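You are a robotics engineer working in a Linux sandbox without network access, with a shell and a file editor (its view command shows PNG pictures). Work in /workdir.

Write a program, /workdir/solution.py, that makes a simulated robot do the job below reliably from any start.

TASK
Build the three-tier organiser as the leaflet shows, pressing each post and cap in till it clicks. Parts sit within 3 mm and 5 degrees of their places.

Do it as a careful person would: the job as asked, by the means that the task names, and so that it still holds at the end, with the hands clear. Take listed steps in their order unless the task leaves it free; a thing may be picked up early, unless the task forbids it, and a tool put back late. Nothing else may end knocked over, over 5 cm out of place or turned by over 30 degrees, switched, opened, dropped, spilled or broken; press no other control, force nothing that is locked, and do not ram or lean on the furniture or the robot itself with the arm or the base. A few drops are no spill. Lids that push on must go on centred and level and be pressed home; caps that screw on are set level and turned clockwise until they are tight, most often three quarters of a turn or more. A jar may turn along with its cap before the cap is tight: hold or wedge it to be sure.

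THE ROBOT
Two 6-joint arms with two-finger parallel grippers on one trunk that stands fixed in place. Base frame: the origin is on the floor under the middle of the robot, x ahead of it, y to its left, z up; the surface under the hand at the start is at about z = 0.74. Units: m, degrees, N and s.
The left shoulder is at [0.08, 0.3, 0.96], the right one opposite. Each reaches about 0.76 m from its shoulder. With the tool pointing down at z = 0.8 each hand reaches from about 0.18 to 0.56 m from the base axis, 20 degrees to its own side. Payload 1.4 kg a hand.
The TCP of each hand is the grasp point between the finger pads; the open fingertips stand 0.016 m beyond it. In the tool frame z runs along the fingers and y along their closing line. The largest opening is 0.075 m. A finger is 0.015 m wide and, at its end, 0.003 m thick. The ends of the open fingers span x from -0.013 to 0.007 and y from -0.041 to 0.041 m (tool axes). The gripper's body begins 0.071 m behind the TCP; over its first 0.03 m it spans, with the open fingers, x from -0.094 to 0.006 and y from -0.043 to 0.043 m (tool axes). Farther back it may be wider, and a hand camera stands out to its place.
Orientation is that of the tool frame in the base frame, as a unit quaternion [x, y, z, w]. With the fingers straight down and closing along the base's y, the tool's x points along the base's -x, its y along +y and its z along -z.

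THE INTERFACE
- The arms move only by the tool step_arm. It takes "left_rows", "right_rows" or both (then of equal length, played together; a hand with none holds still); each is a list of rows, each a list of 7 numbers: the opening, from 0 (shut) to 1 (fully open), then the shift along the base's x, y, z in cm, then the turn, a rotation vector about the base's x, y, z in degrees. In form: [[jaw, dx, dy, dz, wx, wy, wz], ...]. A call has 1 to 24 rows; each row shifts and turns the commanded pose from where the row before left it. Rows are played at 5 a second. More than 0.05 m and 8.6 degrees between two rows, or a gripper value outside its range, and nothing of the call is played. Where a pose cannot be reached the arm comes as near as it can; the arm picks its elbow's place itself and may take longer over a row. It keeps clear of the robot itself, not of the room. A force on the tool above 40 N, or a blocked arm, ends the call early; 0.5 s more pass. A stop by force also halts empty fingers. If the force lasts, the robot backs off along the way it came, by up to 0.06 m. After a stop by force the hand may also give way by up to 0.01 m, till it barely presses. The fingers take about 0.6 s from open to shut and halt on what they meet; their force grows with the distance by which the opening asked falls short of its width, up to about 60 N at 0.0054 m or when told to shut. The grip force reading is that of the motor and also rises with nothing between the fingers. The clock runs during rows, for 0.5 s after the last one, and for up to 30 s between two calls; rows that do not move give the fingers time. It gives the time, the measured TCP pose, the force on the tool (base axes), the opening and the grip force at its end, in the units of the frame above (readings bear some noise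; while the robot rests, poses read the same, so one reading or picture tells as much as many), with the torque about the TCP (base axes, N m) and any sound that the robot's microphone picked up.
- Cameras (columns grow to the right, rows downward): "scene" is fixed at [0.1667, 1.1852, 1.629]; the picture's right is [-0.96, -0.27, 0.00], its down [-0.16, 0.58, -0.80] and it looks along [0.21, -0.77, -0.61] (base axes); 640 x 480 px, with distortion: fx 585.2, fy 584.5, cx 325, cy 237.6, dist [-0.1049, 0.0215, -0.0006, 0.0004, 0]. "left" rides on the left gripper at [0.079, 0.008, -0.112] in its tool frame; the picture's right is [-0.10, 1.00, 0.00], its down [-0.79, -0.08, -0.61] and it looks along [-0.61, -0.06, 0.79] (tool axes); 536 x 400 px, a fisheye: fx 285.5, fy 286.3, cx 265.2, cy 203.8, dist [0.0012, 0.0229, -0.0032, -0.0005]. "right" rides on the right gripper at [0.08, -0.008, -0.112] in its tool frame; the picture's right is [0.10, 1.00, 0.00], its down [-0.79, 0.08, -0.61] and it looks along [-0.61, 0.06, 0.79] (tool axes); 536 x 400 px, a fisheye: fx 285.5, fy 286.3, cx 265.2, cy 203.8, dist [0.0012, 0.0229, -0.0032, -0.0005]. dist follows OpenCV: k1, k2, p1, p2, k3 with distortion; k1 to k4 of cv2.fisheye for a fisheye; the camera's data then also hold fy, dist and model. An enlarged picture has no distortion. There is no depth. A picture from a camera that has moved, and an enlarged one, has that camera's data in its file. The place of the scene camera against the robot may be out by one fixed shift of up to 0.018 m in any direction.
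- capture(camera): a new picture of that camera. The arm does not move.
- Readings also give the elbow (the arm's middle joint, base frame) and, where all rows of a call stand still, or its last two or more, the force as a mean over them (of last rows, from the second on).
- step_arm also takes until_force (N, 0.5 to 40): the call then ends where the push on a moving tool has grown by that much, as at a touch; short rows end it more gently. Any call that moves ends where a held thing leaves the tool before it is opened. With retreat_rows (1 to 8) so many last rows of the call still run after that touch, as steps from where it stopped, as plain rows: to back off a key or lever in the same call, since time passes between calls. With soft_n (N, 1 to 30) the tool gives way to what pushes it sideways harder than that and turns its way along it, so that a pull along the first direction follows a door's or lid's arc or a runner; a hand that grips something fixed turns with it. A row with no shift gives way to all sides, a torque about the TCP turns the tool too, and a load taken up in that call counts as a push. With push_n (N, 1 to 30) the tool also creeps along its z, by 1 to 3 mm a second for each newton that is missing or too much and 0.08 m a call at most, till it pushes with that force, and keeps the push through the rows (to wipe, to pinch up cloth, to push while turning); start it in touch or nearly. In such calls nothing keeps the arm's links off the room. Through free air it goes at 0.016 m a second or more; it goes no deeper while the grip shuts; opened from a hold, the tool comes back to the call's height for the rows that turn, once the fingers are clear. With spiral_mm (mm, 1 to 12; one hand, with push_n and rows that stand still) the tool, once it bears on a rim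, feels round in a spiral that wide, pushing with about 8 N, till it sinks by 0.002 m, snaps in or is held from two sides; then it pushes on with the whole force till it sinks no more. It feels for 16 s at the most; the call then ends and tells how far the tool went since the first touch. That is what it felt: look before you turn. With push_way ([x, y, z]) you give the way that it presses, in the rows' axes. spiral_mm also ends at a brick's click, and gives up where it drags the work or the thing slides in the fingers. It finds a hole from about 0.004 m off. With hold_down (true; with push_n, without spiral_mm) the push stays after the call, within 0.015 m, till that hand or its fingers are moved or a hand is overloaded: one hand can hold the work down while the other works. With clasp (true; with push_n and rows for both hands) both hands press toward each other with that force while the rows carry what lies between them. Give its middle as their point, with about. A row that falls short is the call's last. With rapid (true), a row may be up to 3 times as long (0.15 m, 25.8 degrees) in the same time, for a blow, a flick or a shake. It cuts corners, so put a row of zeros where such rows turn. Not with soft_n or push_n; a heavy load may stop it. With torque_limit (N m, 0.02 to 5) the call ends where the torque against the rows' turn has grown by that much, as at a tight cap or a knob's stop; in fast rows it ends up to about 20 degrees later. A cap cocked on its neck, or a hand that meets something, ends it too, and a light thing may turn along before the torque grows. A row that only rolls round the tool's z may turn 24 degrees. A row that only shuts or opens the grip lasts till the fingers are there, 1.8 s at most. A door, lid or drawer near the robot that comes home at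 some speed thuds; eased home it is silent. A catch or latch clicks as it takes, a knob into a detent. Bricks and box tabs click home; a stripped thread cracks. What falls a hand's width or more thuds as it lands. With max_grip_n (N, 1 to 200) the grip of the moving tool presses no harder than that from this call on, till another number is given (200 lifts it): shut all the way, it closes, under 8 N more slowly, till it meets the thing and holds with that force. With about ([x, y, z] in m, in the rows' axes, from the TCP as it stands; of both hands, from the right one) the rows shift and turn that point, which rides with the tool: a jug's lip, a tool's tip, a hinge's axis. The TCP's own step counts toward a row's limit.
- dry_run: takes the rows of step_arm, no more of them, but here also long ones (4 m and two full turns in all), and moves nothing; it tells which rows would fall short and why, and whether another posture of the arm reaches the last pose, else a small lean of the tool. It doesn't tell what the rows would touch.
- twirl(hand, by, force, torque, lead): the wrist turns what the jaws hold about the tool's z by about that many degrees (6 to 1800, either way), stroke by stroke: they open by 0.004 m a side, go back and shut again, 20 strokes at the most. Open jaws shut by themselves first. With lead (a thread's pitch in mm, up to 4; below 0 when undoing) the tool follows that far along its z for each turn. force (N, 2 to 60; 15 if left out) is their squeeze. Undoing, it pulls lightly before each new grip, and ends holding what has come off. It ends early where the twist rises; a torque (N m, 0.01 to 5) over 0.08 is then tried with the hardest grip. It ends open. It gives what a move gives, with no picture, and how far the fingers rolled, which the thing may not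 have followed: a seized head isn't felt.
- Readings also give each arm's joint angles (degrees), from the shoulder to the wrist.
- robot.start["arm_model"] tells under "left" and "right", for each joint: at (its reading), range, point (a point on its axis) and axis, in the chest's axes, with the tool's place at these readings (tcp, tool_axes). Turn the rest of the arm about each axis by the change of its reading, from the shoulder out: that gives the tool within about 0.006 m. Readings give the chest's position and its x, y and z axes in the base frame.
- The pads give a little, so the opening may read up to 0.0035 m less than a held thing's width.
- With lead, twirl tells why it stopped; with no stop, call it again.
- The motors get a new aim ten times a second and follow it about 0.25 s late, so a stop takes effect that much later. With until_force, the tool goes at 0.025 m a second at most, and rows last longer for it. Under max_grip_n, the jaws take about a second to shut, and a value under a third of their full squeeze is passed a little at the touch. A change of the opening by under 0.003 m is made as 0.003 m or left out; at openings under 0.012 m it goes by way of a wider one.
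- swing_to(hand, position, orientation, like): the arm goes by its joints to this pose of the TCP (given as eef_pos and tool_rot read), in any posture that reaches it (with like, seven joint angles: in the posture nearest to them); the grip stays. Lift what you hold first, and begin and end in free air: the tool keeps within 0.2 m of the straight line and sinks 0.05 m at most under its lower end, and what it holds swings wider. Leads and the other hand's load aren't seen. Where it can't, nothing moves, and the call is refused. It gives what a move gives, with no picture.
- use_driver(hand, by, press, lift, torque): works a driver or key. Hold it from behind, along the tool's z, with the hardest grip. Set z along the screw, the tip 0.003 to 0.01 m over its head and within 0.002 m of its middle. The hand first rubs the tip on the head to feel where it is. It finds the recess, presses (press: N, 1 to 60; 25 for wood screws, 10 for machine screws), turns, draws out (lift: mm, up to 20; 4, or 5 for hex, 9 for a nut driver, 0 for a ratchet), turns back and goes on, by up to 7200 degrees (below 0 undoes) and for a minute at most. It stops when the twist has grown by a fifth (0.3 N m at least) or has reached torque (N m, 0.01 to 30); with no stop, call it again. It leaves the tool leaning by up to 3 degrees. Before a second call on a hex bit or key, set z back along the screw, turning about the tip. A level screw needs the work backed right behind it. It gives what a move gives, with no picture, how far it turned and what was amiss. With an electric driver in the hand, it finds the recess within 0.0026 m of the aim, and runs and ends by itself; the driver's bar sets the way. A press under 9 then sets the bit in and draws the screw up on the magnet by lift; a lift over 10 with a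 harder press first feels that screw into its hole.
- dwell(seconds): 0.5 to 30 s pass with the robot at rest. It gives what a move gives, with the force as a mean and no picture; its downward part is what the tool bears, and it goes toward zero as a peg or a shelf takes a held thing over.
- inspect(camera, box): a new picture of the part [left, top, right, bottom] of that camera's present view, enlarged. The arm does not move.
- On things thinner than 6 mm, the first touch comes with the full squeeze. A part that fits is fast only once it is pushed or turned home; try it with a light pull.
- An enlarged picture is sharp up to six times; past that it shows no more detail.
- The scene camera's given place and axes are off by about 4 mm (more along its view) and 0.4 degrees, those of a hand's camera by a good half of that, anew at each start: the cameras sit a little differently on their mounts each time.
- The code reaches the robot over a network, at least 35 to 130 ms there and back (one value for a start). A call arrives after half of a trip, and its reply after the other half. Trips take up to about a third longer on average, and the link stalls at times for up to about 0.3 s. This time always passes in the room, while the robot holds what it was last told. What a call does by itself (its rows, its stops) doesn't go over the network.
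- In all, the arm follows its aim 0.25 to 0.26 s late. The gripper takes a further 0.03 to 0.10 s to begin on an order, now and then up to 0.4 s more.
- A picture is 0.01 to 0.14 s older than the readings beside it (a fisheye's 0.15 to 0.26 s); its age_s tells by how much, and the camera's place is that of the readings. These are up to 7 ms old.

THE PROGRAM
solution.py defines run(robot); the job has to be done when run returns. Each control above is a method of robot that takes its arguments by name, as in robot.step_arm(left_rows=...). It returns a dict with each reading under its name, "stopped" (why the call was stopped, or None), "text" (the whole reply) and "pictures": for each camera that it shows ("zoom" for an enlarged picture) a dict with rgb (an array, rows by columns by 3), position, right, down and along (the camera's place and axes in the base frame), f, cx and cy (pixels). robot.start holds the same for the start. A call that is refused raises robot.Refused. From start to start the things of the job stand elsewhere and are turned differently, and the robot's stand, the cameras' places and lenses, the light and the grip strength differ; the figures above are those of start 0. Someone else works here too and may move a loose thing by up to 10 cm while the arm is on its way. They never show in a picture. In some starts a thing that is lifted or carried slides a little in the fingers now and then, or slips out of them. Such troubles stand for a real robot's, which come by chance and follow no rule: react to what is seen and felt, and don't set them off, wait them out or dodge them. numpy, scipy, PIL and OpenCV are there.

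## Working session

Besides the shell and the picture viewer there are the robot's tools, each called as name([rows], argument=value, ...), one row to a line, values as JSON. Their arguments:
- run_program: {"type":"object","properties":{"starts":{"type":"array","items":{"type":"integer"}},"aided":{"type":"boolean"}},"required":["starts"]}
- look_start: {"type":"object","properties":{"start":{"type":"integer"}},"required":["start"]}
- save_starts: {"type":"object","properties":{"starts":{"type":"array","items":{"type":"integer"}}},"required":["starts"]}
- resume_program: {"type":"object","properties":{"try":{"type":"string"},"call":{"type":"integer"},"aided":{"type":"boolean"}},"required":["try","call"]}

Start 0 reads:
clock: 0.0
left_eef_pos: [0.2573, 0.3019, 0.9648]
left_tool_rot: [0.0, 1.0, 0.005, 0.003]
left_force: [0.1, -0.2, 0.4]
left_moment: [0.0, 0.0, 0.03]
left_opening: 0.075
left_gripper_force: 0.1
left_joint angles: [0.0, -6.9, 0.0, 114.5, 72.2, 90.6, -0.1]
left_elbow: [0.048, 0.3001, 1.2219]
right_eef_pos: [0.3057, -0.3808, 0.962]
right_tool_rot: [0.003, 1.0, -0.008, -0.01]
right_force: [-0.8, 0.4, -0.2]
right_moment: [-0.02, 0.03, -0.01]
right_opening: 0.075
right_gripper_force: 0.1
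right_joint angles: [-15.0, 7.2, 0.0, 101.3, 72.4, 91.1, -14.8]
right_elbow: [0.1112, -0.314, 1.2219]
chest position: [0.0001, 0.0, 0.9599]
chest axes: [[1.0, -0.0002, 0.0], [0.0002, 1.0, 0.0], [0.0, 0.0, 1.0]]
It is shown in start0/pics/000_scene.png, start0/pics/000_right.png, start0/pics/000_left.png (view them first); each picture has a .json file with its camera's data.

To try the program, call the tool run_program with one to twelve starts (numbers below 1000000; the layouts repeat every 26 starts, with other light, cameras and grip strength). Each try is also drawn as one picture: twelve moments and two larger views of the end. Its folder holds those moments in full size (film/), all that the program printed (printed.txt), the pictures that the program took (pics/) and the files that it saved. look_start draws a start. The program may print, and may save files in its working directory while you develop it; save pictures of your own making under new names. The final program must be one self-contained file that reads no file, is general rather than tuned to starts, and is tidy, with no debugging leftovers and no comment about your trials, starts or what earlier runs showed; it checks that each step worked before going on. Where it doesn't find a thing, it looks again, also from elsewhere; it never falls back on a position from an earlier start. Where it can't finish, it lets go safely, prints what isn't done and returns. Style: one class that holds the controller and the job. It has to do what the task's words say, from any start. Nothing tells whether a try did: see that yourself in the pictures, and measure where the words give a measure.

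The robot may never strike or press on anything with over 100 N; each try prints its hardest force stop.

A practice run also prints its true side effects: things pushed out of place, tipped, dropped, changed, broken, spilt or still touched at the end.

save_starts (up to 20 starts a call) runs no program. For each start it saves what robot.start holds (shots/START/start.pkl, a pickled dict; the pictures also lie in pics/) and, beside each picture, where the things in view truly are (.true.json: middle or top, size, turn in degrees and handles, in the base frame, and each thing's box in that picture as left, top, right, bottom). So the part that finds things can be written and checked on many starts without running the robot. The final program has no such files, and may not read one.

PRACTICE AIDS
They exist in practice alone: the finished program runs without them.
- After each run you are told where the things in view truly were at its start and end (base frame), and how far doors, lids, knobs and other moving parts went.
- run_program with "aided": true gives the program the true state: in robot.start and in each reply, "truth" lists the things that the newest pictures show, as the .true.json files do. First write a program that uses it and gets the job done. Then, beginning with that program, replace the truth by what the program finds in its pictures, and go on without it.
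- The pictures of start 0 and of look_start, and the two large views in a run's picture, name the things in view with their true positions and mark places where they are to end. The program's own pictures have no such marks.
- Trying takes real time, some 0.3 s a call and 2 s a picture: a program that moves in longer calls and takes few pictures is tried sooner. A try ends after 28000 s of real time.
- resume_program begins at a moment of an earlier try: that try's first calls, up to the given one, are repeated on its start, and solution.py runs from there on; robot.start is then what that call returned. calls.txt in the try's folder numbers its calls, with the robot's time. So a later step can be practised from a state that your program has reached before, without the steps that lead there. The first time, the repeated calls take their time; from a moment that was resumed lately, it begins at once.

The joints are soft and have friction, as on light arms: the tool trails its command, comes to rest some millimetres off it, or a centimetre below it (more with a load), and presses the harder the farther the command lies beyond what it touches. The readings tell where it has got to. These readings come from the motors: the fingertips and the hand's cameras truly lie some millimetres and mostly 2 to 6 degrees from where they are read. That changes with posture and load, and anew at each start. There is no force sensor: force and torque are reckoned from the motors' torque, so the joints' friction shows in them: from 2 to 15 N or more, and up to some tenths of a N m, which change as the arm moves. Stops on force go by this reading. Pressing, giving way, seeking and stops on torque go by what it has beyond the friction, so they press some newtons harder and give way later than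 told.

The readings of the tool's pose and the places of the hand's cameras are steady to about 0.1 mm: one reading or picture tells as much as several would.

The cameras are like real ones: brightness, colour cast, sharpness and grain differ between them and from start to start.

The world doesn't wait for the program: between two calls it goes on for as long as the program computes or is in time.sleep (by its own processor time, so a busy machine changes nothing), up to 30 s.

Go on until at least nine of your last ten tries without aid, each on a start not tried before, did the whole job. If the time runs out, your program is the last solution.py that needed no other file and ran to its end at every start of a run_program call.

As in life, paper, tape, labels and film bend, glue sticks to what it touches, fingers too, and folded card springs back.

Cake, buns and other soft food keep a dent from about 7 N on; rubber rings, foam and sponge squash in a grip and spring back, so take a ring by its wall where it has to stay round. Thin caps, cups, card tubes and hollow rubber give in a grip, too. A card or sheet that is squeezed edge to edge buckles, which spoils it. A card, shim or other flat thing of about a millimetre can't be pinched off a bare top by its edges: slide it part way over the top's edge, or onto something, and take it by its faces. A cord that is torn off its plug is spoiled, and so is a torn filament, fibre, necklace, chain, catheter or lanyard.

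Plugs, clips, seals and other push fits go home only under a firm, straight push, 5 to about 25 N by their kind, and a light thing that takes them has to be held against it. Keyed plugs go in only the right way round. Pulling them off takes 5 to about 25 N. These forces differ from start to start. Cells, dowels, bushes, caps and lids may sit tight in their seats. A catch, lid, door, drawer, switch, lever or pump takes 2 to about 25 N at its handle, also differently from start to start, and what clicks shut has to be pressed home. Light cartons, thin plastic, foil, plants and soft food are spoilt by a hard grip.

```bash
cd /workdir; ls -laR . | head -50; cat start0/pics/*.json; nproc; python3 -c "import numpy, scipy, cv2, PIL; print(numpy.__version__, scipy.__version__, cv2.__version__, PIL.__version__)"; python3 --version
```

```text
.:
total 16
drwxr-xr-x  4 agent agent 4096 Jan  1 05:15 .
drwxr-xr-x 22 root  root  4096 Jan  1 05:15 ..
drwxr-xr-x  2 agent agent 4096 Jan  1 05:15 pics
drwxr-xr-x  3 agent agent 4096 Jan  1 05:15 start0

./pics:
total 8
drwxr-xr-x 2 agent agent 4096 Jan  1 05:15 .
drwxr-xr-x 4 agent agent 4096 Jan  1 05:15 ..

./start0:
total 12
drwxr-xr-x 3 agent agent 4096 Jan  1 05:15 .
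drwxr-xr-x 4 agent agent 4096 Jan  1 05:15 ..
drwxr-xr-x 2 agent agent 4096 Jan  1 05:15 pics

./start0/pics:
total 1136
drwxr-xr-x 2 agent agent   4096 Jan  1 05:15 .
drwxr-xr-x 3 agent agent   4096 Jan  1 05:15 ..
-rw-r--r-- 1 agent agent    276 Jan  1  1970 000_left.json
-rw-r--r-- 1 agent agent 342019 Jan  1  1970 000_left.png
-rw-r--r-- 1 agent agent    277 Jan  1  1970 000_right.json
-rw-r--r-- 1 agent agent 339095 Jan  1  1970 000_right.png
-rw-r--r-- 1 agent agent    276 Jan  1  1970 000_scene.json
-rw-r--r-- 1 agent agent 457077 Jan  1  1970 000_scene.png
{"position": [0.1767, 0.3085, 1.0768], "right": [0.0984, 0.9951, 0.0101], "down": [0.7834, -0.0837, 0.6159], "along": [0.6137, -0.0527, -0.7878], "f": 285.5, "cx": 265.2, "cy": 203.8, "fy": 286.3, "dist": [0.0012, 0.0229, -0.0032, -0.0005], "model": "fisheye", "age_s": 0.208}{"position": [0.2274, -0.3876, 1.0752], "right": [-0.0925, 0.9957, -0.0132], "down": [0.7983, 0.0821, 0.5967], "along": [0.5952, 0.0446, -0.8023], "f": 285.5, "cx": 265.2, "cy": 203.8, "fy": 286.3, "dist": [0.0012, 0.0229, -0.0032, -0.0005], "model": "fisheye", "age_s": 0.225}{"position": [0.1667, 1.1852, 1.629], "right": [-0.9638, -0.2666, 0.0], "down": [-0.1617, 0.5845, -0.7951], "along": [0.212, -0.7663, -0.6065], "f": 585.2, "cx": 325.0, "cy": 237.6, "fy": 584.5, "dist": [-0.1049, 0.0215, -0.0006, 0.0004, 0], "model": "radial", "age_s": 0.092}2
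2.3.5 1.16.1 4.12.0 12.3.0
Python 3.13.15
```

View /workdir/start0/pics/000_scene.png

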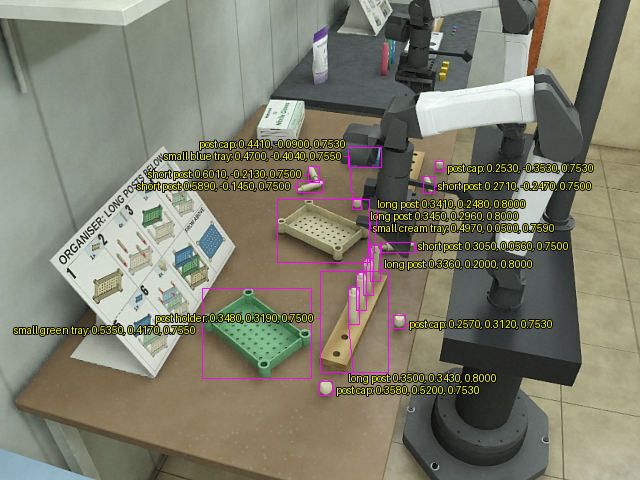

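View /workdir/start0/pics/000_right.png

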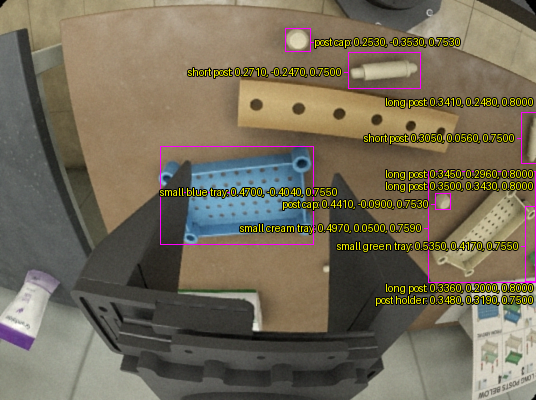

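View /workdir/start0/pics/000_left.png

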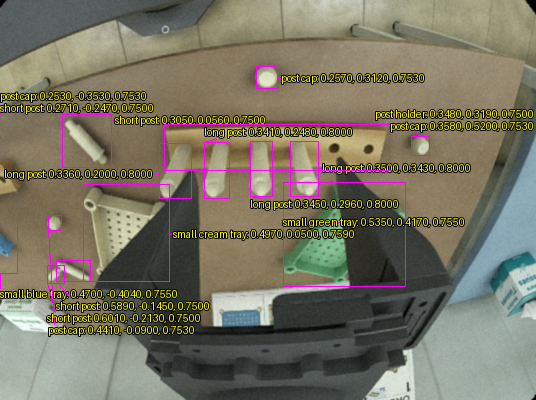

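save_starts(starts=[0,1,2,3,4,5,6,7,8,9,10,11,12])

```text
shots/0: start.pkl, pics/000_scene.true.json, pics/000_right.true.json, pics/000_left.true.json
shots/1: start.pkl, pics/000_scene.true.json, pics/000_right.true.json, pics/000_left.true.json
shots/2: start.pkl, pics/000_scene.true.json, pics/000_right.true.json, pics/000_left.true.json
shots/3: start.pkl, pics/000_scene.true.json, pics/000_right.true.json, pics/000_left.true.json
shots/4: start.pkl, pics/000_scene.true.json, pics/000_right.true.json, pics/000_left.true.json
shots/5: start.pkl, pics/000_scene.true.json, pics/000_right.true.json, pics/000_left.true.json
shots/6: start.pkl, pics/000_scene.true.json, pics/000_right.true.json, pics/000_left.true.json
shots/7: start.pkl, pics/000_scene.true.json, pics/000_right.true.json, pics/000_left.true.json
shots/8: start.pkl, pics/000_scene.true.json, pics/000_right.true.json, pics/000_left.true.json
shots/9: start.pkl, pics/000_scene.true.json, pics/000_right.true.json, pics/000_left.true.json
shots/10: start.pkl, pics/000_scene.true.json, pics/000_right.true.json, pics/000_left.true.json
shots/11: start.pkl, pics/000_scene.true.json, pics/000_right.true.json, pics/000_left.true.json
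shots/12: start.pkl, pics/000_scene.true.json, pics/000_right.true.json, pics/000_left.true.json
```

save_starts(starts=[13,14,15,16,17,18,19,20,21,22,23,24,25])

```text
shots/13: start.pkl, pics/000_scene.true.json, pics/000_right.true.json, pics/000_left.true.json
shots/14: start.pkl, pics/000_scene.true.json, pics/000_right.true.json, pics/000_left.true.json
shots/15: start.pkl, pics/000_scene.true.json, pics/000_right.true.json, pics/000_left.true.json
shots/16: start.pkl, pics/000_scene.true.json, pics/000_right.true.json, pics/000_left.true.json
shots/17: start.pkl, pics/000_scene.true.json, pics/000_right.true.json, pics/000_left.true.json
shots/18: start.pkl, pics/000_scene.true.json, pics/000_right.true.json, pics/000_left.true.json
shots/19: start.pkl, pics/000_scene.true.json, pics/000_right.true.json, pics/000_left.true.json
shots/20: start.pkl, pics/000_scene.true.json, pics/000_right.true.json, pics/000_left.true.json
shots/21: start.pkl, pics/000_scene.true.json, pics/000_right.true.json, pics/000_left.true.json
shots/22: start.pkl, pics/000_scene.true.json, pics/000_right.true.json, pics/000_left.true.json
shots/23: start.pkl, pics/000_scene.true.json, pics/000_right.true.json, pics/000_left.true.json
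shots/24: start.pkl, pics/000_scene.true.json, pics/000_right.true.json, pics/000_left.true.json
shots/25: start.pkl, pics/000_scene.true.json, pics/000_right.true.json, pics/000_left.true.json
```

```bash
cd /workdir; ls -R shots/0; cat shots/0/pics/000_scene.true.json; echo; python3 -c "
import pickle
d=pickle.load(open('shots/0/start.pkl','rb'))
for k,v in d.items():
    if k=='pictures':
        for c,p in v.items():
            print(c,{a:(b if a!='rgb' else b.shape) for a,b in p.items()})
    else: print(k,repr(v))
"
```

```text
shots/0:
pics
start.pkl

shots/0/pics:
000_left.json
000_left.png
000_left.true.json
000_right.json
000_right.png
000_right.true.json
000_scene.json
000_scene.png
000_scene.true.json
{"time_s": 0.0, "things": [{"name": "small cream tray", "centre": [0.497, 0.05, 0.759], "size": [0.197, 0.131, 0.038], "yaw": 158.0, "tilt": 0, "foot_top_z": [0.74, 0.778], "box": [277, 199, 369, 262]}, {"name": "small green tray", "centre": [0.535, 0.417, 0.755], "size": [0.197, 0.131, 0.03], "yaw": 152.0, "tilt": 0, "foot_top_z": [0.74, 0.77], "box": [202, 288, 311, 378]}, {"name": "small blue tray", "centre": [0.47, -0.404, 0.755], "size": [0.197, 0.131, 0.03], "yaw": 102.0, "tilt": 0, "foot_top_z": [0.74, 0.77], "box": [348, 147, 381, 167]}, {"name": "long post", "centre": [0.35, 0.343, 0.8], "size": [0.022, 0.022, 0.106], "yaw": -95.0, "tilt": 0, "foot_top_z": [0.747, 0.853], "box": [348, 287, 359, 324]}, {"name": "long post", "centre": [0.345, 0.296, 0.8], "size": [0.022, 0.022, 0.106], "yaw": -95.0, "tilt": 0, "foot_top_z": [0.747, 0.853], "box": [356, 272, 366, 310]}, {"name": "long post", "centre": [0.341, 0.248, 0.8], "size": [0.022, 0.022, 0.106], "yaw": -95.0, "tilt": 0, "foot_top_z": [0.747, 0.853], "box": [363, 258, 373, 295]}, {"name": "long post",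 "centre": [0.336, 0.2, 0.8], "size": [0.022, 0.022, 0.106], "yaw": -95.0, "tilt": 0, "foot_top_z": [0.747, 0.853], "box": [370, 245, 380, 281]}, {"name": "short post", "centre": [0.305, 0.056, 0.75], "size": [0.022, 0.022, 0.081], "yaw": -153.0, "tilt": 89, "foot_top_z": [0.738, 0.762], "box": [381, 242, 414, 252]}, {"name": "short post", "centre": [0.271, -0.247, 0.75], "size": [0.022, 0.022, 0.081], "yaw": -72.0, "tilt": 89, "foot_top_z": [0.738, 0.762], "box": [423, 176, 434, 193]}, {"name": "short post", "centre": [0.589, -0.145, 0.75], "size": [0.022, 0.022, 0.081], "yaw": 130.0, "tilt": 89, "foot_top_z": [0.736, 0.764], "box": [297, 180, 323, 192]}, {"name": "short post", "centre": [0.601, -0.213, 0.75], "size": [0.022, 0.022, 0.081], "yaw": -145.0, "tilt": 89, "foot_top_z": [0.736, 0.764], "box": [308, 166, 319, 182]}, {"name": "post cap", "centre": [0.257, 0.312, 0.753], "size": [0.023, 0.023, 0.027], "yaw": 23.0, "tilt": 0, "foot_top_z": [0.74, 0.767], "box": [393, 315, 405, 328]}, {"name": "post cap", "centre": [0.358, 0.52, 0.753], "size": [0.023, 0.023, 0.027], "yaw": 9.0, "tilt": 0, "foot_top_z": [0.74, 0.767], "box": [319, 381, 332, 395]}, {"name": "post cap", "centre": [0.441, -0.09, 0.753], "size": [0.023, 0.023, 0.027], "yaw": 114.0, "tilt": 0, "foot_top_z": [0.74, 0.767], "box": [352, 198, 361, 209]}, {"name": "post cap", "centre": [0.253, -0.353, 0.753], "size": [0.023, 0.023, 0.027], "yaw": 129.0, "tilt": 0, "foot_top_z": [0.74, 0.767], "box": [435, 161, 443, 171]}, {"name": "post holder", "centre": [0.348, 0.319, 0.75], "size": [0.28, 0.056, 0.021], "yaw": -95.0, "tilt": 0, "foot_top_z": [0.74, 0.761], "box": [320, 271, 388, 372]}]}
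stopped None
text 'clock: 0.0\nleft_eef_pos: [0.2573, 0.3019, 0.9648]\nleft_tool_rot: [0.0, 1.0, 0.005, 0.003]\nleft_force: [0.1, -0.2, 0.4]\nleft_moment: [0.0, 0.0, 0.03]\nleft_opening: 0.075\nleft_gripper_force: 0.1\nleft_joint angles: [0.0, -6.9, 0.0, 114.5, 72.2, 90.6, -0.1]\nleft_elbow: [0.048, 0.3001, 1.2219]\nright_eef_pos: [0.3057, -0.3808, 0.962]\nright_tool_rot: [0.003, 1.0, -0.008, -0.01]\nright_force: [-0.8, 0.4, -0.2]\nright_moment: [-0.02, 0.03, -0.01]\nright_opening: 0.075\nright_gripper_force: 0.1\nright_joint angles: [-15.0, 7.2, 0.0, 101.3, 72.4, 91.1, -14.8]\nright_elbow: [0.1112, -0.314, 1.2219]\nchest position: [0.0001, 0.0, 0.9599]\nchest axes: [[1.0, -0.0002, 0.0], [0.0002, 1.0, 0.0], [0.0, 0.0, 1.0]]'
clock 0.0
left_eef_pos [0.2573, 0.3019, 0.9648]
left_tool_rot [0.0, 1.0, 0.005, 0.003]
left_force [0.1, -0.2, 0.4]
left_moment [0.0, 0.0, 0.03]
left_opening 0.075
left_gripper_force 0.1
left_joint angles [0.0, -6.9, 0.0, 114.5, 72.2, 90.6, -0.1]
left_elbow [0.048, 0.3001, 1.2219]
right_eef_pos [0.3057, -0.3808, 0.962]
right_tool_rot [0.003, 1.0, -0.008, -0.01]
right_force [-0.8, 0.4, -0.2]
right_moment [-0.02, 0.03, -0.01]
right_opening 0.075
right_gripper_force 0.1
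right_joint angles [-15.0, 7.2, 0.0, 101.3, 72.4, 91.1, -14.8]
right_elbow [0.1112, -0.314, 1.2219]
chest position [0.0001, 0.0, 0.9599]
chest axes [[1.0, -0.0002, 0.0], [0.0002, 1.0, 0.0], [0.0, 0.0, 1.0]]
scene {'position': array([0.1667, 1.1852, 1.629 ]), 'right': array([-0.9638, -0.2666,  0.    ]), 'down': array([-0.1617,  0.5845, -0.7951]), 'along': array([ 0.212 , -0.7663, -0.6065]), 'f': 585.2, 'cx': 325.0, 'cy': 237.6, 'fy': 584.5, 'dist': array([-0.1049,  0.0215, -0.0006,  0.0004,  0.    ]), 'model': 'radial', 'age_s': 0.092, 'rgb': (480, 640, 3)}
right {'position': array([ 0.2274, -0.3876,  1.0752]), 'right': array([-0.0925,  0.9957, -0.0132]), 'down': array([0.7983, 0.0821, 0.5967]), 'along': array([ 0.5952,  0.0446, -0.8023]), 'f': 285.5, 'cx': 265.2, 'cy': 203.8, 'fy': 286.3, 'dist': array([ 0.0012,  0.0229, -0.0032, -0.0005]), 'model': 'fisheye', 'age_s': 0.225, 'rgb': (400, 536, 3)}
left {'position': array([0.1767, 0.3085, 1.0768]), 'right': array([0.0984, 0.9951, 0.0101]), 'down': array([ 0.7834, -0.0837,  0.6159]), 'along': array([ 0.6137, -0.0527, -0.7878]), 'f': 285.5, 'cx': 265.2, 'cy': 203.8, 'fy': 286.3, 'dist': array([ 0.0012,  0.0229, -0.0032, -0.0005]), 'model': 'fisheye', 'age_s': 0.208, 'rgb': (400, 536, 3)}
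arm_model {'left': {'at': [-0.05, -6.91, 0.0, 114.48, 72.17, 90.56, -0.06], 'range': [[-148.0, 173.0], [-88.0, 118.0], [0.0, 0.0], [2.0, 175.0], [-88.0, 88.0], [2.0, 178.0], [-118.0, 118.0]], 'point': [[0.06, 0.3, -0.0409], [0.08, 0.3, 0.0], [0.08, 0.3, 0.0], [0.0483, 0.3, 0.2621], [0.2999, 0.3002, 0.2453], [0.3398, 0.3002, 0.1715], [0.3004, 0.3005, 0.136]], 'axis': [[0.0, 0.0, -1.0], [-0.0008, 1.0, 0.0], [0.0, 0.0, 0.0], [-0.0008, 1.0, 0.0], [-0.0008, 1.0, 0.0], [1.0, 0.0008, 0.0045], [-0.0045, -0.0098, 0.9999]], 'slides': [False, False, False, False, False, False, False], 'tcp': [0.257, 0.3018, 0.0048], 'tool_axes': [[-1.0, 0.0002, -0.0045], [0.0001, 1.0, 0.0098], [0.0045, 0.0098, -0.9999]]}, 'right': {'at': [-15.0, 7.15, 0.0, 101.28, 72.41, 91.1, -14.75], 'range': [[-148.0, 173.0], [-88.0, 118.0], [0.0, 0.0], [2.0, 175.0], [-88.0, 88.0], [2.0, 178.0], [-118.0, 118.0]], 'point': [[0.06, -0.3, -0.0409], [0.0793, -0.3052, 0.0], [0.0793, -0.3052, 0.0], [0.1111, -0.3137, 0.2619], [0.3539, -0.3787, 0.2414], [0.391, -0.3887, 0.1668], [0.3522, -0.379, 0.1321]], 'axis': [[0.0, 0.0, 1.0], [0.2589, 0.9659, 0.0], [0.0, 0.0, 0.0], [0.2589, 0.9659, 0.0], [0.2589, 0.9659, 0.0], [-0.9658, 0.2588, 0.0148], [-0.0193, -0.0148, -0.9997]], 'slides': [False, False, False, False, False, False, False], 'tcp': [0.3056, -0.3807, 0.002], 'tool_axes': [[-0.9998, 0.0044, 0.0192], [0.0041, 0.9999, -0.0149], [-0.0193, -0.0148, -0.9997]]}}
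```

```bash
cd /workdir; python3 -c "
from PIL import Image
for j in range(0,26,6):
    W=Image.new('RGB',(1920,960))
    for i in range(6):
        if j+i<26:
            W.paste(Image.open(f'shots/{j+i}/pics/000_scene.png'),(640*(i%3),480*(i//3)))
    W.save(f'pics/scenes{j}.png')
"
```

```text
(no output)
```

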